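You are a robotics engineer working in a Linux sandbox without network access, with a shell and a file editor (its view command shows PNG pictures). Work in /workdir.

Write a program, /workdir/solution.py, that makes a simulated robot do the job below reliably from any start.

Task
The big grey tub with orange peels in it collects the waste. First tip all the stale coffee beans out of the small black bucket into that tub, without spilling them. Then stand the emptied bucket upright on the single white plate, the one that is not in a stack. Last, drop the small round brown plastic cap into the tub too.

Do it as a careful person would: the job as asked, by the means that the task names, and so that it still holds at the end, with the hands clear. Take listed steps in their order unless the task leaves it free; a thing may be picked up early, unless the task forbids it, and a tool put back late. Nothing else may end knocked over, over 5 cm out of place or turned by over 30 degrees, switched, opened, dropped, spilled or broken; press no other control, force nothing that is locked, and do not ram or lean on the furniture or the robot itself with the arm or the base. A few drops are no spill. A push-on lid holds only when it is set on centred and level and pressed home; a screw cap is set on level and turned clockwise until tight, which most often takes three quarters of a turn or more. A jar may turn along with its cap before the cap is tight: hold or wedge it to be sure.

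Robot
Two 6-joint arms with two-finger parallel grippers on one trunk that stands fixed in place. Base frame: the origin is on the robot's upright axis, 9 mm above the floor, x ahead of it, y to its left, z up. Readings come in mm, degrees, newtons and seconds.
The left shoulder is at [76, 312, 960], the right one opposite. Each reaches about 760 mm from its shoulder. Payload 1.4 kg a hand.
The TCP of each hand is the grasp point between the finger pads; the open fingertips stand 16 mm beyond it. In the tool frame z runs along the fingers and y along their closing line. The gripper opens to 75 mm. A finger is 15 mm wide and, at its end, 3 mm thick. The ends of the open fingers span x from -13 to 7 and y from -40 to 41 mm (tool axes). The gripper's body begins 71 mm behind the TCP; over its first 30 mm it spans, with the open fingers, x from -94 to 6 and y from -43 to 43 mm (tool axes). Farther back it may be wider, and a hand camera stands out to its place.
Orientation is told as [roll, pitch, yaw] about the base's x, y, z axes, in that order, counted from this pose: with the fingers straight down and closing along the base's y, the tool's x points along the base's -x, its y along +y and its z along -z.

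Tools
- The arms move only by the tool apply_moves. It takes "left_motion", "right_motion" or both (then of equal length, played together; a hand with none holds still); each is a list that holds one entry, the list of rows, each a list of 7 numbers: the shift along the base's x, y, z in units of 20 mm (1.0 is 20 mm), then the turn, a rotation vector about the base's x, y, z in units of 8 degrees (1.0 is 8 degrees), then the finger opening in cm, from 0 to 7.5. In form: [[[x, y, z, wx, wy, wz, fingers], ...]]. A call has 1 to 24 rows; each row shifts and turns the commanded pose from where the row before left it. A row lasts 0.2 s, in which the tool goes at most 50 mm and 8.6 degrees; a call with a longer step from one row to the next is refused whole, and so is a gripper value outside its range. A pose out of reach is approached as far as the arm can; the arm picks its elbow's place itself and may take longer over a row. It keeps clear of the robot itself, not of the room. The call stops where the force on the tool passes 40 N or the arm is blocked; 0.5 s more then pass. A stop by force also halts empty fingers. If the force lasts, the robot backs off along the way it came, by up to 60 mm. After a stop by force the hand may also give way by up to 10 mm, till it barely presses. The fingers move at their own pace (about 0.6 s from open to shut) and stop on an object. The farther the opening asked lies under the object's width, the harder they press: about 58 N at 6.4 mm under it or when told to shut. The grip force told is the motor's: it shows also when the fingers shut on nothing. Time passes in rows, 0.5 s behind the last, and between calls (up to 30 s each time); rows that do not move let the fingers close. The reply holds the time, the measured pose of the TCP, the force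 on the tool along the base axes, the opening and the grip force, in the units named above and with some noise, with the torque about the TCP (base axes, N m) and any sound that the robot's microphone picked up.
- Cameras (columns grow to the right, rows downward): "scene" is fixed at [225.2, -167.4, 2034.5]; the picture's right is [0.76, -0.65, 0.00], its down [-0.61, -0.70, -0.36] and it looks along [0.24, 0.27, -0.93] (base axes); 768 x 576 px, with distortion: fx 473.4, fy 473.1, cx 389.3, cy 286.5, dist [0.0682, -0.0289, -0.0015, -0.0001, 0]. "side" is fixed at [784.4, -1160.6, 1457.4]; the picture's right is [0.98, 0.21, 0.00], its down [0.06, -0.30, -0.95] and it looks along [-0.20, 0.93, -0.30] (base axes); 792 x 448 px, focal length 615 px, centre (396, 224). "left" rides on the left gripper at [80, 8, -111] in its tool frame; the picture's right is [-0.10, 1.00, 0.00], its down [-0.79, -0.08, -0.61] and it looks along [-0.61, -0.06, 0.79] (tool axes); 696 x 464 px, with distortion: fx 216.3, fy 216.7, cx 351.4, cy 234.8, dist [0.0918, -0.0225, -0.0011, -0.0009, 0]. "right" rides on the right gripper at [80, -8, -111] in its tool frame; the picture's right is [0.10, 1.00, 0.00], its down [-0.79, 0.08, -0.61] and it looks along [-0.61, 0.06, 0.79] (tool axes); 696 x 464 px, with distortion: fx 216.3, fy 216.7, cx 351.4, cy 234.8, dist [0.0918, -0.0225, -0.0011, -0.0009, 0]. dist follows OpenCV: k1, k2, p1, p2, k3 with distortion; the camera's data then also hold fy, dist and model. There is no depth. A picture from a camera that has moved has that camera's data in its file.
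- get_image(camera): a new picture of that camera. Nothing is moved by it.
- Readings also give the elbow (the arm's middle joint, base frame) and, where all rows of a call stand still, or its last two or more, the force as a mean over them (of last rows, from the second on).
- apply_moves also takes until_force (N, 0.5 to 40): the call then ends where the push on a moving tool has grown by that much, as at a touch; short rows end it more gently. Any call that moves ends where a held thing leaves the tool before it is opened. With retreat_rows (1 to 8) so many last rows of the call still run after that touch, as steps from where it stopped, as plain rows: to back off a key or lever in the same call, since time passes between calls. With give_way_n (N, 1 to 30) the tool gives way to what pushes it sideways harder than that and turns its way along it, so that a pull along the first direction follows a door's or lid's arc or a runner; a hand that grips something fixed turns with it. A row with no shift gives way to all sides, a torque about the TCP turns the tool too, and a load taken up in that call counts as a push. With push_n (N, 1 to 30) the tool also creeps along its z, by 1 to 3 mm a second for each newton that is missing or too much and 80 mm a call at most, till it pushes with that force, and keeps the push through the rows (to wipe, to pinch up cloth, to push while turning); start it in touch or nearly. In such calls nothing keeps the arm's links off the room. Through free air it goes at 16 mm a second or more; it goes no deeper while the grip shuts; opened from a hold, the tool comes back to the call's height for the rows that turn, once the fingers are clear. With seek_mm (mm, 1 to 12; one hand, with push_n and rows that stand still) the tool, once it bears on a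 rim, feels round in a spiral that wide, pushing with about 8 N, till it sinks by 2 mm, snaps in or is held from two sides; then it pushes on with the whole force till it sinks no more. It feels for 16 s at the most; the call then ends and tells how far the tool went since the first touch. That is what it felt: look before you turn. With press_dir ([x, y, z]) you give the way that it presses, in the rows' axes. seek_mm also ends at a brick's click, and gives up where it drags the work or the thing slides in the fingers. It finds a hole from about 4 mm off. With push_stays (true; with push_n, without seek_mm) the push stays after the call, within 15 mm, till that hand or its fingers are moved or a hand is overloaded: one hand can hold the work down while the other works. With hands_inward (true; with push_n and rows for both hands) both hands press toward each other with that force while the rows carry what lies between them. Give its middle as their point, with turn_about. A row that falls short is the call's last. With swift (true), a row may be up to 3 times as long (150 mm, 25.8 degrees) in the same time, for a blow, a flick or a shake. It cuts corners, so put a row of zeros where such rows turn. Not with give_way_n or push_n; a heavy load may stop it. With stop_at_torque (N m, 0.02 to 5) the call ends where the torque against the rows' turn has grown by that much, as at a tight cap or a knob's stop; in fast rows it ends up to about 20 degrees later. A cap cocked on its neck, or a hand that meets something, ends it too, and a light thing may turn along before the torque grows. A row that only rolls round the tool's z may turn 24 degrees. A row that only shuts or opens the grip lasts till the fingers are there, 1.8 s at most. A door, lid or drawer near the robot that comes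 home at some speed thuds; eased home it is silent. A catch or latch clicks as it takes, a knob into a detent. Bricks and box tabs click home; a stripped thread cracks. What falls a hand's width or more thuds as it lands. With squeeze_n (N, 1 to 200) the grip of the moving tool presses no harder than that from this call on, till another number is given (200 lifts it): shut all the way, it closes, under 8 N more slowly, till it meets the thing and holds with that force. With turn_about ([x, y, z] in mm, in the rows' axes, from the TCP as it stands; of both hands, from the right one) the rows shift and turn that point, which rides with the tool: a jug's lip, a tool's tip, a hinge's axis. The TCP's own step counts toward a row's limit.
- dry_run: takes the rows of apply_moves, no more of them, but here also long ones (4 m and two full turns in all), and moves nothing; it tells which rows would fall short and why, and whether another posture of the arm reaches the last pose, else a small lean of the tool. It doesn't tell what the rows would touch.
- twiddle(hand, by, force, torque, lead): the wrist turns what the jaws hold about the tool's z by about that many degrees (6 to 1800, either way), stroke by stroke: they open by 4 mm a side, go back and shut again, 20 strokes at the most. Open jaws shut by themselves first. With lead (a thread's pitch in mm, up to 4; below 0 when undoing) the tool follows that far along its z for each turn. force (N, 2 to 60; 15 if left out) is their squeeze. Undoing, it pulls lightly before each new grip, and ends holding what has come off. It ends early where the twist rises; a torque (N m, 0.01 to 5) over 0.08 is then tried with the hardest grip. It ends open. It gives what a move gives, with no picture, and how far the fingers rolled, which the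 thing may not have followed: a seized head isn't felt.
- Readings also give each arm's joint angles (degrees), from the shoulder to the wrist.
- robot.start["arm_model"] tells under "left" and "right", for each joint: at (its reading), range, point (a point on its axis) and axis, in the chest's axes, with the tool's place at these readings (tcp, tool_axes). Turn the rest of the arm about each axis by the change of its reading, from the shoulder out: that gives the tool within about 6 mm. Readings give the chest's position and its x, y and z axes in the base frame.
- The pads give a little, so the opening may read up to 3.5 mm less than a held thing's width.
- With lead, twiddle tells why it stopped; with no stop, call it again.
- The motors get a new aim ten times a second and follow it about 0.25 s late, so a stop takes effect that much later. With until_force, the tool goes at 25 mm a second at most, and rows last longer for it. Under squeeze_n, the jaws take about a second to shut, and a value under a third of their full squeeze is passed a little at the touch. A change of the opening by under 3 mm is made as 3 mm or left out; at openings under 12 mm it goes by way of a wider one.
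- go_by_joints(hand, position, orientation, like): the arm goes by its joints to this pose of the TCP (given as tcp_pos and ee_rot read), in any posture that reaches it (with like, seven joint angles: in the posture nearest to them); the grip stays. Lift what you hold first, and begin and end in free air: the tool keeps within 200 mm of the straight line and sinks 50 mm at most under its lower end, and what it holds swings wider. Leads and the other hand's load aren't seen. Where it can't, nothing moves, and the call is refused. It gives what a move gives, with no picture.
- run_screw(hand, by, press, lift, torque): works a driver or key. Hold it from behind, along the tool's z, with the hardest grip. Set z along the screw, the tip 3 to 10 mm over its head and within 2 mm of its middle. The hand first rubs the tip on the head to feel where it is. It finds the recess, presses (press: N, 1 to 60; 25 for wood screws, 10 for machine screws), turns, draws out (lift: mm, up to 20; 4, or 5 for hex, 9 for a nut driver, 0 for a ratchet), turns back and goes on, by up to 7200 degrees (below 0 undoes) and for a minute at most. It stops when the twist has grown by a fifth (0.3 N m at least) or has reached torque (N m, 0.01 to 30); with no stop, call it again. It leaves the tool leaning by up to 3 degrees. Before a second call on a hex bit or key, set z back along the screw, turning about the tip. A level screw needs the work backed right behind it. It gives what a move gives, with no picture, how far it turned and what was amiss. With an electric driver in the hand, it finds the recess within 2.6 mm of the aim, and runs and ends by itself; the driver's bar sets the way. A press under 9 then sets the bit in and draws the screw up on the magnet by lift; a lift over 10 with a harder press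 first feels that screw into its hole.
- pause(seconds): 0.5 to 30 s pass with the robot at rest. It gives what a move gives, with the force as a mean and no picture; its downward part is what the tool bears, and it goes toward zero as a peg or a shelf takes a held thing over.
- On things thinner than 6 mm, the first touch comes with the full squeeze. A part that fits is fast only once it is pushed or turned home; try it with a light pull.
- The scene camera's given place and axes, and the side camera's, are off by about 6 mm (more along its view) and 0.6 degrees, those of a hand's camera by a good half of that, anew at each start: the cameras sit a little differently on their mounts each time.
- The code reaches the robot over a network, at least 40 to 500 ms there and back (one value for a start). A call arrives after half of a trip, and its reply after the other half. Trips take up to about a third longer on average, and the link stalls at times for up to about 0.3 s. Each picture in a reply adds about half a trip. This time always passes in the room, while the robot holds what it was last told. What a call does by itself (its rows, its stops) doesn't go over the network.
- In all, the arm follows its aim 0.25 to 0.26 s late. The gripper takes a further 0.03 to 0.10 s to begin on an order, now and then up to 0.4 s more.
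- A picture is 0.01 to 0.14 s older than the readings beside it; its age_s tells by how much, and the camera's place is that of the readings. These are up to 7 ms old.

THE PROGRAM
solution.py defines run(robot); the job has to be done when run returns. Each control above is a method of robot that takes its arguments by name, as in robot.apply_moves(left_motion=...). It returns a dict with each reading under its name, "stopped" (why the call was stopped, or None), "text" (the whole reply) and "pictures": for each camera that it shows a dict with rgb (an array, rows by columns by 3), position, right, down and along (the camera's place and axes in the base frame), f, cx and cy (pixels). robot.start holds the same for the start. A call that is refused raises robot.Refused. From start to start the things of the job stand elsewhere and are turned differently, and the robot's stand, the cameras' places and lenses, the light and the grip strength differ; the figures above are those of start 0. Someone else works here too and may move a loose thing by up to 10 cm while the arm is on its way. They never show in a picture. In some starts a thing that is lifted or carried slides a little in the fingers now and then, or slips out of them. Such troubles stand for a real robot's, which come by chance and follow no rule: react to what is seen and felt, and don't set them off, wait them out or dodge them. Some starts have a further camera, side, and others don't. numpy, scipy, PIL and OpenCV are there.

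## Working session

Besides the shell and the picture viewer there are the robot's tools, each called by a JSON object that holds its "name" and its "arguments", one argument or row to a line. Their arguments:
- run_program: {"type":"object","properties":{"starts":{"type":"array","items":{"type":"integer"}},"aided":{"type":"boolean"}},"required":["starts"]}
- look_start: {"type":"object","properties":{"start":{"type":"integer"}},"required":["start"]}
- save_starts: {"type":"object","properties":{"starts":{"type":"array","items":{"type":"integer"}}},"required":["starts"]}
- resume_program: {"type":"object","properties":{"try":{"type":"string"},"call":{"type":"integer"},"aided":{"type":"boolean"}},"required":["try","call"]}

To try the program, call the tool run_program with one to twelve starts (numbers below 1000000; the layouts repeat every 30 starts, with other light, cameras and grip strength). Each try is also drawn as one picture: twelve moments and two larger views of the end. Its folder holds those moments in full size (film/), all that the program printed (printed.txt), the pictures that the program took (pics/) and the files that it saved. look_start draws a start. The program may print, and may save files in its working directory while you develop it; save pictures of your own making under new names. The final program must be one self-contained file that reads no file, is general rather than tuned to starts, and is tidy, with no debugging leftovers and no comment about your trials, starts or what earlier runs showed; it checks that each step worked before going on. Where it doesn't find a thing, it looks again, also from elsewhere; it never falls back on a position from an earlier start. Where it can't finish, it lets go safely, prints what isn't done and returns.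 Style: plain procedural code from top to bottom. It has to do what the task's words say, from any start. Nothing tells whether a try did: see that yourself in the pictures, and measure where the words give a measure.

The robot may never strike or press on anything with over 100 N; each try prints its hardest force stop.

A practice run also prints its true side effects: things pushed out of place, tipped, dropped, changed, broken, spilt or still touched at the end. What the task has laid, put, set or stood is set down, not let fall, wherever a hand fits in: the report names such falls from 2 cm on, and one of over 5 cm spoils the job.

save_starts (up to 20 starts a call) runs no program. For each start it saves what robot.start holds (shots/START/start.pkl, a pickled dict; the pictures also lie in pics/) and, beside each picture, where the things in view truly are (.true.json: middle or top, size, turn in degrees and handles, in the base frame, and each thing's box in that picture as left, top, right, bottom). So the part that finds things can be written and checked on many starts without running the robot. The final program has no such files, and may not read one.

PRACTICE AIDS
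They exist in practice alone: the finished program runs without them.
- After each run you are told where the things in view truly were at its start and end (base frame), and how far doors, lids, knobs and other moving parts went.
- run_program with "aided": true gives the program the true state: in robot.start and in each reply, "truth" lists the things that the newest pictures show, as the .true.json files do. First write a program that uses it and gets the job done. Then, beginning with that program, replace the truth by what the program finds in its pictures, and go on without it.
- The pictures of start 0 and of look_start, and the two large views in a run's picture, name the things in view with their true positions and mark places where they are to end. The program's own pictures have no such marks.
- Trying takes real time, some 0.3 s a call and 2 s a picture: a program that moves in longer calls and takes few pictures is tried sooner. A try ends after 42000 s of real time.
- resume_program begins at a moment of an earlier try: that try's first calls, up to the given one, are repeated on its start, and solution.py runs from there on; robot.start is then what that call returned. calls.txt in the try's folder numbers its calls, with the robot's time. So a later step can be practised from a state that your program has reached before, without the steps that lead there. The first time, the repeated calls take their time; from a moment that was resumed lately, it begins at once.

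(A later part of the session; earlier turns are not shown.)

{"name": "run_program", "arguments": {
  "starts": [631,632,634,636,637,639,641,642,644,646,647,649]
}}

```text
start 631: the program ran to its end; ended at 200 s after 113 calls; force stops 0; side effects: none; picture: runs/033_start631/film.png
truly, at the start (base frame, mm): table bin middle [640.0, 78.0, 948.0], turned 93.0 degrees; bussing tub middle [572.0, 358.0, 969.0], turned -174.0 degrees; breakfast plate middle [552.0, -134.0, 900.0], turned -74.0 degrees; lid middle [491.0, 71.0, 898.0], turned 93.0 degrees; squeezed orange peel middle [476.0, 358.0, 907.0], turned -94.0 degrees; clean bench fourth drawer middle [631.0, -548.0, 756.0], slid to 0.0 (shut 0.0, open 350.0); water-spotted glass middle [768.0, -256.0, 933.0], turned 93.0 degrees; squeezed orange peel middle [574.0, 338.0, 907.0], turned -134.0 degrees; clean bench third drawer middle [607.0, 1.0, 756.0], slid to 0.0 (shut 0.0, open 350.0); juice glass middle [764.0, -166.0, 933.0], turned 93.0 degrees; glass polisher switch middle [755.0, -503.0, 948.0], turned to -11.0 degrees (shut -11.0, open 11.0)
truly, at the end (base frame, mm): table bin middle [553.0, -128.0, 956.0], turned 57.0 degrees; bussing tub middle [572.0, 358.0, 969.0], turned -174.0 degrees; breakfast plate middle [552.0, -134.0, 900.0], turned -74.0 degrees; lid middle [587.0, 373.0, 922.0], turned 110.0 degrees; squeezed orange peel middle [476.0, 358.0, 907.0], turned -94.0 degrees
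truly, parts that move: clean bench fourth drawer slides from 0 (shut) to 350 (open) mm: 0 at the start, 0 to 0 on the way, 0 at the end; clean bench third drawer slides from 0 (shut) to 350 (open) mm: 0 at the start, 0 to 0 on the way, 0 at the end; glass polisher switch turns from -11 (shut) to 11 (open) degrees: -11 at the start, -11 to -11 on the way, -11 at the end
Done.

start 632: the program ran to its end; ended at 255 s after 142 calls; force stops 0; side effects: none; picture: runs/033_start632/film.png
truly, at the start (base frame, mm): table bin middle [620.0, -84.0, 931.0], turned -86.0 degrees; bussing tub middle [692.0, 204.0, 952.0], turned 176.0 degrees; breakfast plate middle [474.0, -354.0, 883.0], turned 172.0 degrees; lid middle [490.0, -71.0, 881.0], turned 86.0 degrees; squeezed orange peel middle [598.0, 221.0, 890.0], turned -104.0 degrees; clean bench third drawer middle [551.0, -71.0, 739.0], slid to 0.0 (shut 0.0, open 350.0); clean bench second drawer middle [593.0, 477.0, 739.0], slid to 0.0 (shut 0.0, open 350.0); water-spotted glass middle [680.0, -346.0, 916.0], turned 86.0 degrees; juice glass middle [687.0, -256.0, 916.0], turned 86.0 degrees; clean bench fourth drawer middle [509.0, -619.0, 739.0], slid to 0.0 (shut 0.0, open 350.0); squeezed orange peel middle [690.0, 184.0, 890.0], turned -144.0 degrees; glass polisher switch middle [636.0, -589.0, 931.0], turned to -11.0 degrees (shut -11.0, open 11.0)
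truly, at the end (base frame, mm): table bin middle [474.0, -356.0, 939.0], turned -134.0 degrees; bussing tub middle [692.0, 204.0, 952.0], turned 176.0 degrees; breakfast plate middle [474.0, -354.0, 883.0], turned 172.0 degrees; lid middle [729.0, 193.0, 908.0], turned 108.0 degrees
truly, parts that move: clean bench third drawer slides from 0 (shut) to 350 (open) mm: 0 at the start, 0 to 0 on the way, 0 at the end; clean bench second drawer slides from 0 (shut) to 350 (open) mm: 0 at the start, 0 to 0 on the way, 0 at the end; clean bench fourth drawer slides from 0 (shut) to 350 (open) mm: 0 at the start, 0 to 0 on the way, 0 at the end; glass polisher switch turns from -11 (shut) to 11 (open) degrees: -11 at the start, -11 to -11 on the way, -11 at the end; polisher brush turns from 0 (shut) to 360 (open) degrees: 0 at the start, 0 to 0 on the way, 0 at the end
Done.

start 634: the program ran to its end; ended at 213 s after 104 calls; force stops 0; side effects: none; picture: runs/033_start634/film.png
truly, at the start (base frame, mm): table bin middle [551.0, -53.0, 939.0], turned 87.0 degrees; bussing tub middle [641.0, 238.0, 960.0], turned 173.0 degrees; breakfast plate middle [420.0, -295.0, 892.0], turned 150.0 degrees; lid middle [427.0, -28.0, 889.0], turned 83.0 degrees; squeezed orange peel middle [548.0, 259.0, 899.0], turned -107.0 degrees; squeezed orange peel middle [639.0, 218.0, 899.0], turned -147.0 degrees; clean bench second drawer middle [593.0, 401.0, 748.0], slid to 0.0 (shut 0.0, open 350.0); glass polisher switch middle [589.0, -666.0, 939.0], turned to -11.0 degrees (shut -11.0, open 11.0); water-spotted glass middle [644.0, -425.0, 925.0], turned 83.0 degrees; clean bench fourth drawer middle [460.0, -691.0, 748.0], slid to 0.0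 (shut 0.0, open 350.0)
truly, at the end (base frame, mm): table bin middle [423.0, -296.0, 948.0], turned 43.0 degrees; bussing tub middle [641.0, 238.0, 960.0], turned 173.0 degrees; breakfast plate middle [420.0, -295.0, 892.0], turned 150.0 degrees; lid middle [686.0, 137.0, 897.0], turned 118.0 degrees; glass polisher switch middle [589.0, -666.0, 939.0], turned to -11.0 degrees (shut -11.0, open 11.0)
truly, parts that move: clean bench second drawer slides from 0 (shut) to 350 (open) mm: 0 at the start, 0 to 0 on the way, 0 at the end; glass polisher switch turns from -11 (shut) to 11 (open) degrees: -11 at the start, -11 to -11 on the way, -11 at the end; clean bench fourth drawer slides from 0 (shut) to 350 (open) mm: 0 at the start, 0 to 0 on the way, 0 at the end; clean bench third drawer slides from 0 (shut) to 350 (open) mm: 0 at the start, 0 to 0 on the way, 0 at the end
Done.

start 636: the program ran to its end; ended at 208 s after 115 calls; force stops 0; side effects: none; picture: runs/033_start636/film.png
truly, at the start (base frame, mm): table bin middle [626.0, 18.0, 930.0], turned 23.0 degrees; bussing tub middle [638.0, 321.0, 951.0], turned -179.0 degrees; breakfast plate middle [515.0, -233.0, 883.0], turned 132.0 degrees; lid middle [464.0, 27.0, 880.0], turned 91.0 degrees; squeezed orange peel middle [543.0, 329.0, 890.0], turned -99.0 degrees; clean bench third drawer middle [578.0, -46.0, 739.0], slid to 0.0 (shut 0.0, open 350.0); water-spotted glass middle [733.0, -307.0, 915.0], turned 91.0 degrees; clean bench fourth drawer middle [588.0, -596.0, 739.0], slid to 0.0 (shut 0.0, open 350.0); juice glass middle [731.0, -217.0, 915.0], turned 91.0 degrees; clean bench second drawer middle [568.0, 504.0, 739.0], slid to 0.0 (shut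 0.0, open 350.0)
truly, at the end (base frame, mm): table bin middle [518.0, -229.0, 939.0], turned 3.0 degrees; bussing tub middle [638.0, 321.0, 951.0], turned -179.0 degrees; breakfast plate middle [515.0, -233.0, 883.0], turned 132.0 degrees; lid middle [729.0, 257.0, 886.0], turned -86.0 degrees; squeezed orange peel middle [543.0, 329.0, 890.0], turned -99.0 degrees
truly, parts that move: clean bench third drawer slides from 0 (shut) to 350 (open) mm: 0 at the start, 0 to 0 on the way, 0 at the end; clean bench fourth drawer slides from 0 (shut) to 350 (open) mm: 0 at the start, 0 to 0 on the way, 0 at the end; clean bench second drawer slides from 0 (shut) to 350 (open) mm: 0 at the start, 0 to 0 on the way, 0 at the end; glass polisher switch turns from -11 (shut) to 11 (open) degrees: -11 at the start, -11 to -11 on the way, -11 at the end; polisher brush turns from 0 (shut) to 360 (open) degrees: 0 at the start, 0 to 0 on the way, 0 at the end
Done.

start 637: the program ran to its end; ended at 195 s after 105 calls; force stops 0; side effects: none; picture: runs/033_start637/film.png
truly, at the start (base frame, mm): table bin middle [608.0, -31.0, 930.0], turned -177.0 degrees; bussing tub middle [563.0, 247.0, 951.0], turned -178.0 degrees; breakfast plate middle [475.0, -289.0, 882.0], turned -64.0 degrees; lid middle [421.0, -39.0, 880.0], turned 93.0 degrees; squeezed orange peel middle [467.0, 254.0, 889.0], turned -98.0 degrees; clean bench fourth drawer middle [556.0, -529.0, 738.0], slid to 0.0 (shut 0.0, open 350.0); water-spotted glass middle [693.0, -236.0, 915.0], turned 93.0 degrees; juice glass middle [689.0, -147.0, 915.0], turned 93.0 degrees; clean bench second drawer middle [507.0, 570.0, 738.0], slid to 0.0 (shut 0.0, open 350.0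); clean bench third drawer middle [532.0, 21.0, 738.0], slid to 0.0 (shut 0.0, open 350.0); glass polisher switch middle [679.0, -483.0, 930.0], turned to -11.0 degrees (shut -11.0, open 11.0); squeezed orange peel middle [563.0, 227.0, 889.0], turned -138.0 degrees
truly, at the end (base frame, mm): table bin middle [476.0, -290.0, 938.0], turned 144.0 degrees; bussing tub middle [563.0, 247.0, 951.0], turned -178.0 degrees; breakfast plate middle [475.0, -289.0, 882.0], turned -64.0 degrees; lid middle [586.0, 254.0, 906.0], turned 115.0 degrees; squeezed orange peel middle [467.0, 254.0, 889.0], turned -98.0 degrees
truly, parts that move: clean bench fourth drawer slides from 0 (shut) to 350 (open) mm: 0 at the start, 0 to 0 on the way, 0 at the end; clean bench second drawer slides from 0 (shut) to 350 (open) mm: 0 at the start, 0 to 0 on the way, 0 at the end; clean bench third drawer slides from 0 (shut) to 350 (open) mm: 0 at the start, 0 to 0 on the way, 0 at the end; glass polisher switch turns from -11 (shut) to 11 (open) degrees: -11 at the start, -11 to -11 on the way, -11 at the end; eighth double wall unit light button slides from 0 (shut) to 2 (open) mm: -0 at the start, -0 to -0 on the way, -0 at the end; polisher brush turns from 0 (shut) to 360 (open) degrees: 0 at the start, 0 to 0 on the way, 0 at the end
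Done.

start 639: the program ran to its end; ended at 211 s after 112 calls; force stops 0; side effects: none; picture: runs/033_start639/film.png
truly, at the start (base frame, mm): table bin middle [511.0, -5.0, 940.0], turned -97.0 degrees; bussing tub middle [619.0, 291.0, 961.0], turned 166.0 degrees; breakfast plate middle [443.0, -247.0, 893.0], turned 93.0 degrees; lid middle [403.0, 1.0, 890.0], turned 83.0 degrees; squeezed orange peel middle [529.0, 324.0, 900.0], turned -114.0 degrees; squeezed orange peel middle [614.0, 272.0, 900.0], turned -154.0 degrees; glass polisher switch middle [573.0, -581.0, 940.0], turned to -11.0 degrees (shut -11.0, open 11.0); clean bench fourth drawer middle [444.0, -606.0, 748.0], slid to 0.0 (shut 0.0, open 350.0); water-spotted glass middle [627.0, -340.0, 925.0], turned 83.0 degrees; squeezed orange peel middle [714.0, 278.0, 900.0], turned 166.0 degrees; clean bench second drawer middle [575.0, 486.0, 748.0], slid to 0.0 (shut 0.0, open 350.0)
truly, at the end (base frame, mm): table bin middle [442.0, -239.0, 949.0], turned -119.0 degrees; bussing tub middle [619.0, 291.0, 961.0], turned 166.0 degrees; breakfast plate middle [443.0, -247.0, 893.0], turned 93.0 degrees; lid middle [655.0, 306.0, 905.0], turned 119.0 degrees; glass polisher switch middle [573.0, -581.0, 940.0], turned to -11.0 degrees (shut -11.0, open 11.0); squeezed orange peel middle [529.0, 324.0, 900.0], turned -114.0 degrees
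truly, parts that move: glass polisher switch turns from -11 (shut) to 11 (open) degrees: -11 at the start, -11 to -11 on the way, -11 at the end; clean bench fourth drawer slides from 0 (shut) to 350 (open) mm: 0 at the start, 0 to 0 on the way, 0 at the end; clean bench second drawer slides from 0 (shut) to 350 (open) mm: 0 at the start, 0 to 0 on the way, 0 at the end; clean bench third drawer slides from 0 (shut) to 350 (open) mm: 0 at the start, 0 to 0 on the way, 0 at the end; polisher brush turns from 0 (shut) to 360 (open) degrees: 0 at the start, 0 to 0 on the way, 0 at the end
Done.

start 641: the program ran to its end; ended at 198 s after 106 calls; force stops 0; side effects: none; picture: runs/033_start641/film.png
truly, at the start (base frame, mm): table bin middle [570.0, -25.0, 934.0], turned -96.0 degrees; bussing tub middle [611.0, 300.0, 955.0], turned 14.0 degrees; breakfast plate middle [491.0, -308.0, 886.0], turned -15.0 degrees; lid middle [414.0, -43.0, 884.0], turned 89.0 degrees; clean bench fourth drawer middle [516.0, -548.0, 742.0], slid to 0.0 (shut 0.0, open 350.0); water-spotted glass middle [672.0, -265.0, 919.0], turned 89.0 degrees; squeezed orange peel middle [521.0, 267.0, 893.0], turned 14.0 degrees; juice glass middle [674.0, -175.0, 919.0], turned 89.0 degrees; clean bench third drawer middle [528.0, 2.0, 742.0], slid to 0.0 (shut 0.0, open 350.0); glass polisher switch middle [642.0, -511.0, 934.0], turned to -11.0 degrees (shut -11.0, open 11.0); squeezed orange peel middle [606.0, 320.0, 893.0], turned 54.0 degrees; clean bench second drawer middle [539.0, 552.0, 742.0], slid to 0.0 (shut 0.0, open 350.0)
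truly, at the end (base frame, mm): table bin middle [494.0, -301.0, 942.0], turned -130.0 degrees; bussing tub middle [611.0, 300.0, 955.0], turned 14.0 degrees; breakfast plate middle [491.0, -308.0, 886.0], turned -15.0 degrees; lid middle [623.0, 272.0, 899.0], turned 129.0 degrees
truly, parts that move: clean bench fourth drawer slides from 0 (shut) to 350 (open) mm: 0 at the start, 0 to 0 on the way, 0 at the end; clean bench third drawer slides from 0 (shut) to 350 (open) mm: 0 at the start, 0 to 0 on the way, 0 at the end; glass polisher switch turns from -11 (shut) to 11 (open) degrees: -11 at the start, -11 to -11 on the way, -11 at the end; clean bench second drawer slides from 0 (shut) to 350 (open) mm: 0 at the start, 0 to 0 on the way, 0 at the end; polisher brush turns from 0 (shut) to 360 (open) degrees: 0 at the start, 0 to 0 on the way, 0 at the end
Done.

start 642: the program ran to its end; ended at 238 s after 131 calls; force stops 0; side effects: none; picture: runs/033_start642/film.png
truly, at the start (base frame, mm): table bin middle [600.0, -60.0, 930.0], turned 122.0 degrees; bussing tub middle [617.0, 271.0, 951.0], turned -175.0 degrees; breakfast plate middle [534.0, -290.0, 882.0], turned -90.0 degrees; lid middle [461.0, -33.0, 880.0], turned 95.0 degrees; squeezed orange peel middle [521.0, 273.0, 889.0], turned -95.0 degrees; clean bench third drawer middle [578.0, -79.0, 738.0], slid to 0.0 (shut 0.0, open 350.0); clean bench second drawer middle [533.0, 469.0, 738.0], slid to 0.0 (shut 0.0, open 350.0); juice glass middle [742.0, -240.0, 915.0], turned 95.0 degrees; water-spotted glass middle [750.0, -329.0, 915.0], turned 95.0 degrees
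truly, at the end (base frame, mm): table bin middle [538.0, -293.0, 938.0], turned 72.0 degrees; bussing tub middle [617.0, 271.0, 951.0], turned -175.0 degrees; breakfast plate middle [534.0, -290.0, 882.0], turned -90.0 degrees; lid middle [685.0, 226.0, 888.0], turned 22.0 degrees
truly, parts that move: clean bench third drawer slides from 0 (shut) to 350 (open) mm: 0 at the start, 0 to 0 on the way, 0 at the end; clean bench second drawer slides from 0 (shut) to 350 (open) mm: 0 at the start, 0 to 0 on the way, 0 at the end; glass polisher switch turns from -11 (shut) to 11 (open) degrees: -11 at the start, -11 to -11 on the way, -11 at the end; clean bench fourth drawer slides from 0 (shut) to 350 (open) mm: 0 at the start, 0 to 0 on the way, 0 at the end; polisher brush turns from 0 (shut) to 360 (open) degrees: 0 at the start, 0 to 0 on the way, 0 at the end
Setback: stopped in row 4 (left hand): the held thing left the tool; the commanded pose is now the measured one
Done.

start 644: the program ran to its end; ended at 225 s after 110 calls; force stops 0; side effects: none; picture: runs/033_start644/film.png
truly, at the start (base frame, mm): table bin middle [528.0, -44.0, 930.0], turned 90.0 degrees; bussing tub middle [555.0, 283.0, 951.0], turned -86.0 degrees; breakfast plate middle [472.0, -255.0, 883.0], turned -105.0 degrees; lid middle [378.0, -43.0, 880.0], turned 90.0 degrees; squeezed orange peel middle [538.0, 377.0, 889.0], turned -86.0 degrees; water-spotted glass middle [671.0, -304.0, 915.0], turned 90.0 degrees; clean bench third drawer middle [523.0, -39.0, 738.0], slid to 0.0 (shut 0.0, open 350.0); juice glass middle [671.0, -214.0, 915.0], turned 90.0 degrees; clean bench fourth drawer middle [518.0, -589.0, 738.0], slid to 0.0 (shut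 0.0, open 350.0); squeezed orange peel middle [575.0, 284.0, 889.0], turned -46.0 degrees; clean bench second drawer middle [528.0, 511.0, 738.0], slid to 0.0 (shut 0.0, open 350.0); glass polisher switch middle [644.0, -550.0, 930.0], turned to -11.0 degrees (shut -11.0, open 11.0); squeezed orange peel middle [551.0, 187.0, 889.0], turned -6.0 degrees
truly, at the end (base frame, mm): table bin middle [475.0, -253.0, 938.0], turned 46.0 degrees; bussing tub middle [555.0, 283.0, 951.0], turned -86.0 degrees; breakfast plate middle [472.0, -255.0, 883.0], turned -105.0 degrees; lid middle [650.0, 275.0, 889.0], turned 60.0 degrees; squeezed orange peel middle [538.0, 377.0, 889.0], turned -86.0 degrees
truly, parts that move: clean bench third drawer slides from 0 (shut) to 350 (open) mm: 0 at the start, 0 to 0 on the way, 0 at the end; clean bench fourth drawer slides from 0 (shut) to 350 (open) mm: 0 at the start, 0 to 0 on the way, 0 at the end; clean bench second drawer slides from 0 (shut) to 350 (open) mm: 0 at the start, 0 to 0 on the way, 0 at the end; glass polisher switch turns from -11 (shut) to 11 (open) degrees: -11 at the start, -11 to -11 on the way, -11 at the end; polisher brush turns from 0 (shut) to 360 (open) degrees: 0 at the start, 0 to 0 on the way, 0 at the end
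Done.

start 646: the program ran to its end; ended at 228 s after 115 calls; force stops 0; side effects: none; picture: runs/033_start646/film.png
truly, at the start (base frame, mm): table bin middle [597.0, -22.0, 940.0], turned 93.0 degrees; bussing tub middle [603.0, 283.0, 961.0], turned 1.0 degrees; breakfast plate middle [495.0, -239.0, 892.0], turned 93.0 degrees; lid middle [442.0, -12.0, 890.0], turned 85.0 degrees; squeezed orange peel middle [509.0, 272.0, 899.0], turned 1.0 degrees; water-spotted glass middle [679.0, -323.0, 925.0], turned 85.0 degrees; clean bench fourth drawer middle [506.0, -596.0, 748.0], slid to 0.0 (shut 0.0, open 350.0); clean bench third drawer middle [552.0, -48.0, 748.0], slid to 0.0 (shut 0.0, open 350.0); juice glass middle [687.0, -234.0, 925.0], turned 85.0 degrees; squeezed orange peel middle [603.0, 303.0, 899.0], turned 41.0 degrees; glass polisher switch middle [634.0, -566.0, 940.0], turned to -11.0 degrees (shut -11.0, open 11.0)
truly, at the end (base frame, mm): table bin middle [496.0, -230.0, 948.0], turned 63.0 degrees; bussing tub middle [603.0, 283.0, 961.0], turned 1.0 degrees; breakfast plate middle [495.0, -239.0, 892.0], turned 93.0 degrees; lid middle [605.0, 262.0, 913.0], turned 142.0 degrees; squeezed orange peel middle [509.0, 272.0, 899.0], turned 1.0 degrees
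truly, parts that move: clean bench fourth drawer slides from 0 (shut) to 350 (open) mm: 0 at the start, 0 to 0 on the way, 0 at the end; clean bench third drawer slides from 0 (shut) to 350 (open) mm: 0 at the start, 0 to 0 on the way, 0 at the end; glass polisher switch turns from -11 (shut) to 11 (open) degrees: -11 at the start, -11 to -11 on the way, -11 at the end; polisher brush turns from 0 (shut) to 360 (open) degrees: 0 at the start, 0 to 0 on the way, 0 at the end; clean bench second drawer slides from 0 (shut) to 350 (open) mm: 0 at the start, 0 to 0 on the way, 0 at the end
Done.

start 647: the program ran to its end; ended at 237 s after 110 calls; force stops 0; side effects: none; picture: runs/033_start647/film.png
truly, at the start (base frame, mm): table bin middle [609.0, 48.0, 942.0], turned 80.0 degrees; bussing tub middle [666.0, 335.0, 963.0], turned 177.0 degrees; breakfast plate middle [511.0, -241.0, 895.0], turned -141.0 degrees; lid middle [473.0, 54.0, 892.0], turned 87.0 degrees; squeezed orange peel middle [571.0, 350.0, 902.0], turned -103.0 degrees; squeezed orange peel middle [665.0, 315.0, 902.0], turned -143.0 degrees; clean bench fourth drawer middle [558.0, -556.0, 750.0], slid to 0.0 (shut 0.0, open 350.0); clean bench second drawer middle [608.0, 543.0, 750.0], slid to 0.0 (shut 0.0, open 350.0); clean bench third drawer middle [583.0, -6.0, 750.0], slid to 0.0 (shut 0.0, open 350.0); water-spotted glass middle [721.0, -277.0, 927.0], turned 87.0 degrees; juice glass middle [725.0, -187.0, 927.0], turned 87.0 degrees; glass polisher switch middle [685.0, -521.0, 942.0], turned to -11.0 degrees (shut -11.0, open 11.0)
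truly, at the end (base frame, mm): table bin middle [512.0, -241.0, 951.0], turned 25.0 degrees; bussing tub middle [667.0, 335.0, 963.0], turned 178.0 degrees; breakfast plate middle [511.0, -241.0, 895.0], turned -141.0 degrees; lid middle [705.0, 347.0, 912.0], turned 141.0 degrees
truly, parts that move: clean bench fourth drawer slides from 0 (shut) to 350 (open) mm: 0 at the start, 0 to 0 on the way, 0 at the end; clean bench second drawer slides from 0 (shut) to 350 (open) mm: 0 at the start, 0 to 0 on the way, 0 at the end; clean bench third drawer slides from 0 (shut) to 350 (open) mm: 0 at the start, 0 to 0 on the way, 0 at the end; glass polisher switch turns from -11 (shut) to 11 (open) degrees: -11 at the start, -11 to -11 on the way, -11 at the end; polisher brush turns from 0 (shut) to 360 (open) degrees: 0 at the start, 0 to 0 on the way, 0 at the end
Done.

start 649: the program ran to its end; ended at 226 s after 133 calls; force stops 0; side effects: none; picture: runs/033_start649/film.png
truly, at the start (base frame, mm): table bin middle [606.0, -117.0, 931.0], turned 86.0 degrees; bussing tub middle [585.0, 201.0, 952.0], turned 169.0 degrees; breakfast plate middle [464.0, -344.0, 883.0], turned -108.0 degrees; lid middle [456.0, -106.0, 881.0], turned 86.0 degrees; clean bench third drawer middle [530.0, -106.0, 739.0], slid to 0.0 (shut 0.0, open 350.0); juice glass middle [667.0, -291.0, 916.0], turned 86.0 degrees; water-spotted glass middle [661.0, -381.0, 916.0], turned 86.0 degrees; squeezed orange peel middle [493.0, 230.0, 890.0], turned -111.0 degrees; clean bench fourth drawer middle [490.0, -655.0, 739.0], slid to 0.0 (shut 0.0, open 350.0); clean bench second drawer middle [570.0, 442.0, 739.0], slid to 0.0 (shut 0.0, open 350.0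)
truly, at the end (base frame, mm): table bin middle [473.0, -337.0, 939.0], turned 48.0 degrees; bussing tub middle [585.0, 201.0, 952.0], turned 169.0 degrees; breakfast plate middle [464.0, -344.0, 883.0], turned -108.0 degrees; lid middle [609.0, 210.0, 904.0], turned 105.0 degrees
truly, parts that move: clean bench third drawer slides from 0 (shut) to 350 (open) mm: 0 at the start, 0 to 0 on the way, 0 at the end; clean bench fourth drawer slides from 0 (shut) to 350 (open) mm: 0 at the start, 0 to 0 on the way, 0 at the end; clean bench second drawer slides from 0 (shut) to 350 (open) mm: 0 at the start, 0 to 0 on the way, 0 at the end; eighth double wall unit light button slides from 0 (shut) to 2 (open) mm: -0 at the start, -0 to -0 on the way, -0 at the end; polisher brush turns from 0 (shut) to 360 (open) degrees: 0 at the start, 0 to 0 on the way, 0 at the end; glass polisher switch turns from -11 (shut) to 11 (open) degrees: -11 at the start, -11 to -11 on the way, -11 at the end
Done.
```

{"name": "run_program", "arguments": {
  "starts": [651,652,654,656,657,659,70001,123457,250013,480022,731009,999005]
}}

```text
start 651: the program ran to its end; ended at 200 s after 109 calls; force stops 0; side effects: none; picture: runs/034_start651/film.png
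truly, at the start (base frame, mm): table bin middle [611.0, 71.0, 947.0], turned -90.0 degrees; bussing tub middle [611.0, 339.0, 968.0], turned 178.0 degrees; breakfast plate middle [479.0, -221.0, 899.0], turned -124.0 degrees; lid middle [423.0, 55.0, 897.0], turned 88.0 degrees; squeezed orange peel middle [517.0, 352.0, 906.0], turned -102.0 degrees; clean bench third drawer middle [533.0, -50.0, 755.0], slid to 0.0 (shut 0.0, open 350.0); water-spotted glass middle [676.0, -318.0, 932.0], turned 88.0 degrees; juice glass middle [679.0, -228.0, 932.0], turned 88.0 degrees; clean bench fourth drawer middle [518.0, -599.0, 755.0], slid to 0.0 (shut 0.0, open 350.0); clean bench second drawer middle [549.0, 500.0, 755.0], slid to 0.0 (shut 0.0, open 350.0); glass polisher switch middle [644.0, -563.0, 947.0], turned to -11.0 degrees (shut -11.0, open 11.0); squeezed orange peel middle [611.0, 319.0, 906.0], turned -142.0 degrees
truly, at the end (base frame, mm): table bin middle [483.0, -210.0, 955.0], turned -128.0 degrees; bussing tub middle [611.0, 339.0, 968.0], turned 178.0 degrees; breakfast plate middle [479.0, -221.0, 899.0], turned -124.0 degrees; lid middle [654.0, 340.0, 913.0], turned -155.0 degrees; squeezed orange peel middle [517.0, 352.0, 906.0], turned -102.0 degrees
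truly, parts that move: clean bench third drawer slides from 0 (shut) to 350 (open) mm: 0 at the start, 0 to 0 on the way, 0 at the end; clean bench fourth drawer slides from 0 (shut) to 350 (open) mm: 0 at the start, 0 to 0 on the way, 0 at the end; clean bench second drawer slides from 0 (shut) to 350 (open) mm: 0 at the start, 0 to 0 on the way, 0 at the end; glass polisher switch turns from -11 (shut) to 11 (open) degrees: -11 at the start, -11 to -11 on the way, -11 at the end; polisher brush turns from 0 (shut) to 360 (open) degrees: 0 at the start, 0 to 0 on the way, 0 at the end
Done.

start 652: the program ran to its end; ended at 246 s after 148 calls; force stops 0; side effects: none; picture: runs/034_start652/film.png
truly, at the start (base frame, mm): table bin middle [665.0, -13.0, 934.0], turned 173.0 degrees; bussing tub middle [754.0, 254.0, 955.0], turned 173.0 degrees; breakfast plate middle [556.0, -211.0, 886.0], turned 64.0 degrees; lid middle [542.0, -13.0, 884.0], turned 83.0 degrees; clean bench third drawer middle [644.0, -109.0, 742.0], slid to 0.0 (shut 0.0, open 350.0); squeezed orange peel middle [661.0, 275.0, 893.0], turned -107.0 degrees; juice glass middle [773.0, -299.0, 919.0], turned 83.0 degrees; water-spotted glass middle [763.0, -389.0, 919.0], turned 83.0 degrees; clean bench fourth drawer middle [581.0, -656.0, 742.0], slid to 0.0 (shut 0.0, open 350.0); clean bench second drawer middle [708.0, 437.0, 742.0], slid to 0.0 (shut 0.0, open 350.0)
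truly, at the end (base frame, mm): table bin middle [562.0, -208.0, 942.0], turned 152.0 degrees; bussing tub middle [754.0, 254.0, 955.0], turned 173.0 degrees; breakfast plate middle [556.0, -211.0, 886.0], turned 64.0 degrees; lid middle [799.0, 251.0, 897.0], turned 152.0 degrees
truly, parts that move: clean bench third drawer slides from 0 (shut) to 350 (open) mm: 0 at the start, 0 to 0 on the way, 0 at the end; clean bench fourth drawer slides from 0 (shut) to 350 (open) mm: 0 at the start, 0 to 0 on the way, 0 at the end; clean bench second drawer slides from 0 (shut) to 350 (open) mm: 0 at the start, 0 to 0 on the way, 0 at the end; glass polisher switch turns from -11 (shut) to 11 (open) degrees: -11 at the start, -11 to -11 on the way, -11 at the end
Done.

start 654: the program ran to its end; ended at 311 s after 155 calls; force stops 0; side effects: none; picture: runs/034_start654/film.png
truly, at the start (base frame, mm): table bin middle [593.0, -121.0, 929.0], turned 60.0 degrees; bussing tub middle [607.0, 196.0, 950.0], turned -2.0 degrees; breakfast plate middle [452.0, -364.0, 882.0], turned -134.0 degrees; lid middle [458.0, -96.0, 879.0], turned 84.0 degrees; clean bench third drawer middle [537.0, -99.0, 738.0], slid to 0.0 (shut 0.0, open 350.0); water-spotted glass middle [660.0, -377.0, 915.0], turned 84.0 degrees; juice glass middle [669.0, -287.0, 915.0], turned 84.0 degrees; squeezed orange peel middle [512.0, 190.0, 889.0], turned -2.0 degrees; clean bench fourth drawer middle [482.0, -646.0, 738.0], slid to 0.0 (shut 0.0, open 350.0); glass polisher switch middle [611.0, -619.0, 929.0], turned to -11.0 degrees (shut -11.0, open 11.0)
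truly, at the end (base frame, mm): table bin middle [457.0, -363.0, 938.0], turned 41.0 degrees; bussing tub middle [607.0, 196.0, 950.0], turned -2.0 degrees; breakfast plate middle [452.0, -364.0, 882.0], turned -134.0 degrees; lid middle [596.0, 146.0, 893.0], turned 111.0 degrees; glass polisher switch middle [611.0, -619.0, 929.0], turned to -11.0 degrees (shut -11.0, open 11.0)
truly, parts that move: clean bench third drawer slides from 0 (shut) to 350 (open) mm: 0 at the start, 0 to 0 on the way, 0 at the end; clean bench fourth drawer slides from 0 (shut) to 350 (open) mm: 0 at the start, 0 to 0 on the way, 0 at the end; glass polisher switch turns from -11 (shut) to 11 (open) degrees: -11 at the start, -11 to -11 on the way, -11 at the end; polisher brush turns from 0 (shut) to 360 (open) degrees: 0 at the start, 0 to 0 on the way, 0 at the end; clean bench second drawer slides from 0 (shut) to 350 (open) mm: 0 at the start, 0 to 0 on the way, 0 at the end
Done.

start 656: the program ran to its end; ended at 193 s after 111 calls; force stops 0; side effects: none; picture: runs/034_start656/film.png
truly, at the start (base frame, mm): table bin middle [593.0, -22.0, 945.0], turned -1.0 degrees; bussing tub middle [662.0, 249.0, 966.0], turned -179.0 degrees; breakfast plate middle [441.0, -240.0, 898.0], turned 89.0 degrees; lid middle [486.0, -43.0, 895.0], turned 91.0 degrees; clean bench third drawer middle [562.0, -37.0, 754.0], slid to 0.0 (shut 0.0, open 350.0); squeezed orange peel middle [567.0, 258.0, 905.0], turned -99.0 degrees; juice glass middle [714.0, -210.0, 930.0], turned 91.0 degrees; water-spotted glass middle [715.0, -300.0, 930.0], turned 91.0 degrees; clean bench second drawer middle [555.0, 513.0, 754.0], slid to 0.0 (shut 0.0, open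 350.0)
truly, at the end (base frame, mm): table bin middle [452.0, -229.0, 954.0], turned -27.0 degrees; bussing tub middle [662.0, 249.0, 966.0], turned -179.0 degrees; breakfast plate middle [441.0, -240.0, 898.0], turned 89.0 degrees; lid middle [703.0, 318.0, 906.0], turned -178.0 degrees
truly, parts that move: clean bench third drawer slides from 0 (shut) to 350 (open) mm: 0 at the start, 0 to 0 on the way, 0 at the end; clean bench second drawer slides from 0 (shut) to 350 (open) mm: 0 at the start, 0 to 0 on the way, 0 at the end; glass polisher switch turns from -11 (shut) to 11 (open) degrees: -11 at the start, -11 to -11 on the way, -11 at the end
Done.

start 657: the program ran to its end; ended at 202 s after 111 calls; force stops 0; side effects: none; picture: runs/034_start657/film.png
truly, at the start (base frame, mm): table bin middle [529.0, -106.0, 938.0], turned -97.0 degrees; bussing tub middle [582.0, 256.0, 959.0], turned 0.0 degrees; breakfast plate middle [465.0, -394.0, 890.0], turned 18.0 degrees; lid middle [411.0, -101.0, 888.0], turned 85.0 degrees; squeezed orange peel middle [487.0, 245.0, 897.0], turned 0.0 degrees; squeezed orange peel middle [582.0, 276.0, 897.0], turned 40.0 degrees; glass polisher switch middle [604.0, -578.0, 938.0], turned to -11.0 degrees (shut -11.0, open 11.0); squeezed orange peel middle [677.0, 246.0, 897.0], turned 80.0 degrees; clean bench fourth drawer middle [476.0, -606.0, 746.0], slid to 0.0 (shut 0.0, open 350.0); clean bench second drawer middle [581.0, 489.0, 746.0], slid to 0.0 (shut 0.0, open 350.0)
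truly, at the end (base frame, mm): table bin middle [471.0, -395.0, 946.0], turned -140.0 degrees; bussing tub middle [582.0, 256.0, 959.0], turned 0.0 degrees; breakfast plate middle [465.0, -394.0, 890.0], turned 18.0 degrees; lid middle [586.0, 189.0, 899.0], turned -112.0 degrees; squeezed orange peel middle [487.0, 245.0, 897.0], turned 0.0 degrees; glass polisher switch middle [604.0, -578.0, 938.0], turned to -11.0 degrees (shut -11.0, open 11.0)
truly, parts that move: glass polisher switch turns from -11 (shut) to 11 (open) degrees: -11 at the start, -11 to -11 on the way, -11 at the end; clean bench fourth drawer slides from 0 (shut) to 350 (open) mm: 0 at the start, 0 to 0 on the way, 0 at the end; clean bench second drawer slides from 0 (shut) to 350 (open) mm: 0 at the start, 0 to 0 on the way, 0 at the end; clean bench third drawer slides from 0 (shut) to 350 (open) mm: 0 at the start, 0 to 0 on the way, 0 at the end; polisher brush turns from 0 (shut) to 360 (open) degrees: 0 at the start, 0 to 0 on the way, 0 at the end
Done.

start 659: the program ran to its end; ended at 261 s after 150 calls; force stops 0; side effects: none; picture: runs/034_start659/film.png
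truly, at the start (base frame, mm): table bin middle [694.0, 87.0, 944.0], turned 86.0 degrees; bussing tub middle [752.0, 393.0, 965.0], turned 177.0 degrees; breakfast plate middle [599.0, -235.0, 897.0], turned 42.0 degrees; lid middle [506.0, 96.0, 894.0], turned 83.0 degrees; clean bench fourth drawer middle [608.0, -464.0, 752.0], slid to 0.0 (shut 0.0, open 350.0); squeezed orange peel middle [657.0, 408.0, 904.0], turned -103.0 degrees; glass polisher switch middle [737.0, -439.0, 944.0], turned to -11.0 degrees (shut -11.0, open 11.0); water-spotted glass middle [790.0, -198.0, 929.0], turned 83.0 degrees; clean bench third drawer middle [672.0, 82.0, 752.0], slid to 0.0 (shut 0.0, open 350.0); juice glass middle [801.0, -108.0, 929.0], turned 83.0 degrees
truly, at the end (base frame, mm): table bin middle [602.0, -229.0, 953.0], turned 33.0 degrees; bussing tub middle [752.0, 393.0, 965.0], turned 177.0 degrees; breakfast plate middle [599.0, -235.0, 897.0], turned 42.0 degrees; lid middle [841.0, 479.0, 898.0], turned 24.0 degrees
truly, parts that move: clean bench fourth drawer slides from 0 (shut) to 350 (open) mm: 0 at the start, 0 to 0 on the way, 0 at the end; glass polisher switch turns from -11 (shut) to 11 (open) degrees: -11 at the start, -11 to -11 on the way, -11 at the end; clean bench third drawer slides from 0 (shut) to 350 (open) mm: 0 at the start, 0 to 0 on the way, 0 at the end; dishwasher switch turns from -11 (shut) to 11 (open) degrees: -11 at the start, -11 to -11 on the way, -11 at the end; polisher brush turns from 0 (shut) to 360 (open) degrees: 0 at the start, 0 to 0 on the way, 0 at the end; clean bench second drawer slides from 0 (shut) to 350 (open) mm: 0 at the start, 0 to 0 on the way, 0 at the end
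Setback: the bucket has slid toward the fingertips
Done.

start 70001: the program ran to its end; ended at 301 s after 150 calls; force stops 0; side effects: none; picture: runs/034_start70001/film.png
truly, at the start (base frame, mm): table bin middle [570.0, -25.0, 935.0], turned -96.0 degrees; bussing tub middle [611.0, 300.0, 956.0], turned 14.0 degrees; breakfast plate middle [491.0, -308.0, 887.0], turned -15.0 degrees; lid middle [414.0, -43.0, 885.0], turned 89.0 degrees; clean bench fourth drawer middle [516.0, -548.0, 743.0], slid to 0.0 (shut 0.0, open 350.0); water-spotted glass middle [672.0, -265.0, 920.0], turned 89.0 degrees; squeezed orange peel middle [521.0, 267.0, 894.0], turned 14.0 degrees; juice glass middle [674.0, -175.0, 920.0], turned 89.0 degrees; clean bench third drawer middle [528.0, 2.0, 743.0], slid to 0.0 (shut 0.0, open 350.0); glass polisher switch middle [642.0, -511.0, 935.0], turned to -11.0 degrees (shut -11.0, open 11.0); squeezed orange peel middle [606.0, 320.0, 894.0], turned 54.0 degrees; clean bench second drawer middle [539.0, 552.0, 743.0], slid to 0.0 (shut 0.0, open 350.0)
truly, at the end (base frame, mm): table bin middle [494.0, -300.0, 943.0], turned -141.0 degrees; bussing tub middle [611.0, 300.0, 956.0], turned 14.0 degrees; breakfast plate middle [491.0, -308.0, 887.0], turned -15.0 degrees; lid middle [635.0, 288.0, 910.0], turned 64.0 degrees
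truly, parts that move: clean bench fourth drawer slides from 0 (shut) to 350 (open) mm: 0 at the start, 0 to 0 on the way, 0 at the end; clean bench third drawer slides from 0 (shut) to 350 (open) mm: 0 at the start, 0 to 0 on the way, 0 at the end; glass polisher switch turns from -11 (shut) to 11 (open) degrees: -11 at the start, -11 to -11 on the way, -11 at the end; clean bench second drawer slides from 0 (shut) to 350 (open) mm: 0 at the start, 0 to 0 on the way, 0 at the end; polisher brush turns from 0 (shut) to 360 (open) degrees: 0 at the start, 0 to 0 on the way, 0 at the end
Setback: the bucket is no longer where it was
Done.

start 123457: the program ran to its end; ended at 228 s after 105 calls; force stops 0; side effects: none; picture: runs/034_start123457/film.png
truly, at the start (base frame, mm): table bin middle [608.0, -31.0, 937.0], turned -177.0 degrees; bussing tub middle [563.0, 247.0, 958.0], turned -178.0 degrees; breakfast plate middle [475.0, -289.0, 890.0], turned -64.0 degrees; lid middle [421.0, -39.0, 887.0], turned 93.0 degrees; squeezed orange peel middle [467.0, 254.0, 897.0], turned -98.0 degrees; clean bench fourth drawer middle [556.0, -529.0, 745.0], slid to 0.0 (shut 0.0, open 350.0); water-spotted glass middle [693.0, -236.0, 922.0], turned 93.0 degrees; clean bench second drawer middle [507.0, 570.0, 745.0], slid to 0.0 (shut 0.0, open 350.0); juice glass middle [689.0, -147.0, 922.0], turned 93.0 degrees; clean bench third drawer middle [532.0, 21.0, 745.0], slid to 0.0 (shut 0.0, open 350.0); glass polisher switch middle [679.0, -483.0, 937.0], turned to -11.0 degrees (shut -11.0, open 11.0); squeezed orange peel middle [563.0, 227.0, 897.0], turned -138.0 degrees
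truly, at the end (base frame, mm): table bin middle [478.0, -287.0, 945.0], turned 124.0 degrees; bussing tub middle [563.0, 247.0, 958.0], turned -178.0 degrees; breakfast plate middle [475.0, -289.0, 890.0], turned -64.0 degrees; lid middle [584.0, 255.0, 910.0], turned 124.0 degrees; squeezed orange peel middle [467.0, 254.0, 897.0], turned -98.0 degrees
truly, parts that move: clean bench fourth drawer slides from 0 (shut) to 350 (open) mm: 0 at the start, 0 to 0 on the way, 0 at the end; clean bench second drawer slides from 0 (shut) to 350 (open) mm: 0 at the start, 0 to 0 on the way, 0 at the end; clean bench third drawer slides from 0 (shut) to 350 (open) mm: 0 at the start, 0 to 0 on the way, 0 at the end; glass polisher switch turns from -11 (shut) to 11 (open) degrees: -11 at the start, -11 to -11 on the way, -11 at the end; polisher brush turns from 0 (shut) to 360 (open) degrees: 0 at the start, 0 to 0 on the way, 0 at the end
Done.

start 250013: the program ran to its end; ended at 210 s after 105 calls; force stops 0; side effects: none; picture: runs/034_start250013/film.png
truly, at the start (base frame, mm): table bin middle [605.0, 153.0, 938.0], turned 95.0 degrees; bussing tub middle [608.0, 445.0, 959.0], turned -175.0 degrees; breakfast plate middle [504.0, -145.0, 891.0], turned -54.0 degrees; lid middle [455.0, 140.0, 888.0], turned 95.0 degrees; squeezed orange peel middle [513.0, 446.0, 897.0], turned -95.0 degrees; clean bench fourth drawer middle [626.0, -484.0, 746.0], slid to 0.0 (shut 0.0, open 350.0); squeezed orange peel middle [610.0, 425.0, 897.0], turned -135.0 degrees; clean bench second drawer middle [526.0, 611.0, 746.0], slid to 0.0 (shut 0.0, open 350.0)
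truly, at the end (base frame, mm): table bin middle [503.0, -138.0, 946.0], turned 53.0 degrees; bussing tub middle [608.0, 445.0, 959.0], turned -175.0 degrees; breakfast plate middle [504.0, -145.0, 891.0], turned -54.0 degrees; lid middle [642.0, 429.0, 904.0], turned -167.0 degrees; squeezed orange peel middle [513.0, 446.0, 897.0], turned -95.0 degrees
truly, parts that move: clean bench fourth drawer slides from 0 (shut) to 350 (open) mm: 0 at the start, 0 to 0 on the way, 0 at the end; clean bench second drawer slides from 0 (shut) to 350 (open) mm: 0 at the start, 0 to 0 on the way, 0 at the end; clean bench third drawer slides from 0 (shut) to 350 (open) mm: 0 at the start, 0 to 0 on the way, 0 at the end; glass polisher switch turns from -11 (shut) to 11 (open) degrees: -11 at the start, -11 to -11 on the way, -11 at the end; polisher brush turns from 0 (shut) to 360 (open) degrees: 0 at the start, 0 to 0 on the way, 0 at the end
Done.

start 480022: the program ran to its end; ended at 258 s after 143 calls; force stops 0; side effects: none; picture: runs/034_start480022/film.png
truly, at the start (base frame, mm): table bin middle [665.0, -13.0, 936.0], turned 173.0 degrees; bussing tub middle [754.0, 254.0, 957.0], turned 173.0 degrees; breakfast plate middle [556.0, -211.0, 888.0], turned 64.0 degrees; lid middle [542.0, -13.0, 886.0], turned 83.0 degrees; clean bench third drawer middle [644.0, -109.0, 744.0], slid to 0.0 (shut 0.0, open 350.0); squeezed orange peel middle [661.0, 275.0, 895.0], turned -107.0 degrees; juice glass middle [773.0, -299.0, 921.0], turned 83.0 degrees; water-spotted glass middle [763.0, -389.0, 921.0], turned 83.0 degrees; clean bench fourth drawer middle [581.0, -656.0, 744.0], slid to 0.0 (shut 0.0, open 350.0); clean bench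 second drawer middle [708.0, 437.0, 744.0], slid to 0.0 (shut 0.0, open 350.0)
truly, at the end (base frame, mm): table bin middle [559.0, -205.0, 944.0], turned 144.0 degrees; bussing tub middle [754.0, 254.0, 957.0], turned 173.0 degrees; breakfast plate middle [556.0, -211.0, 888.0], turned 64.0 degrees; lid middle [794.0, 259.0, 902.0], turned 104.0 degrees
truly, parts that move: clean bench third drawer slides from 0 (shut) to 350 (open) mm: 0 at the start, 0 to 0 on the way, 0 at the end; clean bench fourth drawer slides from 0 (shut) to 350 (open) mm: 0 at the start, 0 to 0 on the way, 0 at the end; clean bench second drawer slides from 0 (shut) to 350 (open) mm: 0 at the start, 0 to 0 on the way, 0 at the end; glass polisher switch turns from -11 (shut) to 11 (open) degrees: -11 at the start, -11 to -11 on the way, -11 at the end
Done.

start 731009: the program ran to its end; ended at 156 s after 62 calls; force stops 0; side effects: none; picture: runs/034_start731009/film.png
truly, at the start (base frame, mm): table bin middle [694.0, 87.0, 944.0], turned 86.0 degrees; bussing tub middle [752.0, 393.0, 965.0], turned 177.0 degrees; breakfast plate middle [599.0, -235.0, 897.0], turned 42.0 degrees; lid middle [506.0, 96.0, 894.0], turned 83.0 degrees; clean bench fourth drawer middle [608.0, -464.0, 752.0], slid to 0.0 (shut 0.0, open 350.0); squeezed orange peel middle [657.0, 408.0, 903.0], turned -103.0 degrees; glass polisher switch middle [737.0, -439.0, 944.0], turned to -11.0 degrees (shut -11.0, open 11.0); water-spotted glass middle [790.0, -198.0, 929.0], turned 83.0 degrees; clean bench third drawer middle [672.0, 82.0, 752.0], slid to 0.0 (shut 0.0, open 350.0); juice glass middle [801.0, -108.0, 929.0], turned 83.0 degrees; squeezed orange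 peel middle [750.0, 373.0, 903.0], turned -143.0 degrees
truly, at the end (base frame, mm): table bin middle [703.0, 40.0, 944.0], turned 39.0 degrees; bussing tub middle [752.0, 393.0, 965.0], turned 177.0 degrees; breakfast plate middle [599.0, -235.0, 897.0], turned 42.0 degrees; lid middle [506.0, 96.0, 894.0], turned 83.0 degrees; dishwasher switch middle [359.0, -873.0, 1209.0], turned to -11.0 degrees (shut -11.0, open 11.0)
truly, parts that move: clean bench fourth drawer slides from 0 (shut) to 350 (open) mm: 0 at the start, 0 to 0 on the way, 0 at the end; glass polisher switch turns from -11 (shut) to 11 (open) degrees: -11 at the start, -11 to -11 on the way, -11 at the end; clean bench third drawer slides from 0 (shut) to 350 (open) mm: 0 at the start, 0 to 0 on the way, 0 at the end; dishwasher switch turns from -11 (shut) to 11 (open) degrees: -11 at the start, -11 to -11 on the way, -11 at the end
Setback: stopped in row 4 (left hand): the held thing left the tool; the commanded pose is now the measured one
Setback: the bucket is no longer where it was
Setback: the left hand does not see the bucket where it should be
Setback: the left hand does not see the bucket where it should be
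Setback: the left hand does not see the bucket where it should be
Setback: the left hand does not see the bucket where it should be
Not done: the beans are not in the tub; the bucket is not on the plate; the cap is not in the tub

start 999005: the program ran to its end; ended at 218 s after 109 calls; force stops 0; side effects: none; picture: runs/034_start999005/film.png
truly, at the start (base frame, mm): table bin middle [590.0, -9.0, 942.0], turned -89.0 degrees; bussing tub middle [594.0, 390.0, 963.0], turned -71.0 degrees; breakfast plate middle [506.0, -291.0, 895.0], turned 36.0 degrees; lid middle [457.0, 32.0, 892.0], turned 94.0 degrees; squeezed orange peel middle [615.0, 297.0, 902.0], turned 9.0 degrees; clean bench third drawer middle [566.0, 92.0, 751.0], slid to 0.0 (shut 0.0, open 350.0); squeezed orange peel middle [553.0, 476.0, 902.0], turned -71.0 degrees; squeezed orange peel middle [613.0, 396.0, 902.0], turned -31.0 degrees; clean bench fourth drawer middle [604.0, -457.0, 751.0], slid to 0.0 (shut 0.0, open 350.0); glass polisher switch middle [726.0, -408.0, 942.0], turned to -11.0 degrees (shut -11.0, open 11.0)
truly, at the end (base frame, mm): table bin middle [516.0, -284.0, 951.0], turned -128.0 degrees; bussing tub middle [594.0, 390.0, 963.0], turned -71.0 degrees; breakfast plate middle [506.0, -291.0, 895.0], turned 36.0 degrees; lid middle [657.0, 405.0, 905.0], turned 128.0 degrees; squeezed orange peel middle [553.0, 476.0, 902.0], turned -71.0 degrees
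truly, parts that move: clean bench third drawer slides from 0 (shut) to 350 (open) mm: 0 at the start, 0 to 0 on the way, 0 at the end; clean bench fourth drawer slides from 0 (shut) to 350 (open) mm: 0 at the start, 0 to 0 on the way, 0 at the end; glass polisher switch turns from -11 (shut) to 11 (open) degrees: -11 at the start, -11 to -11 on the way, -11 at the end; dishwasher switch turns from -11 (shut) to 11 (open) degrees: -11 at the start, -11 to -11 on the way, -11 at the end; polisher brush turns from 0 (shut) to 360 (open) degrees: 0 at the start, 0 to 0 on the way, 0 at the end
Done.
```

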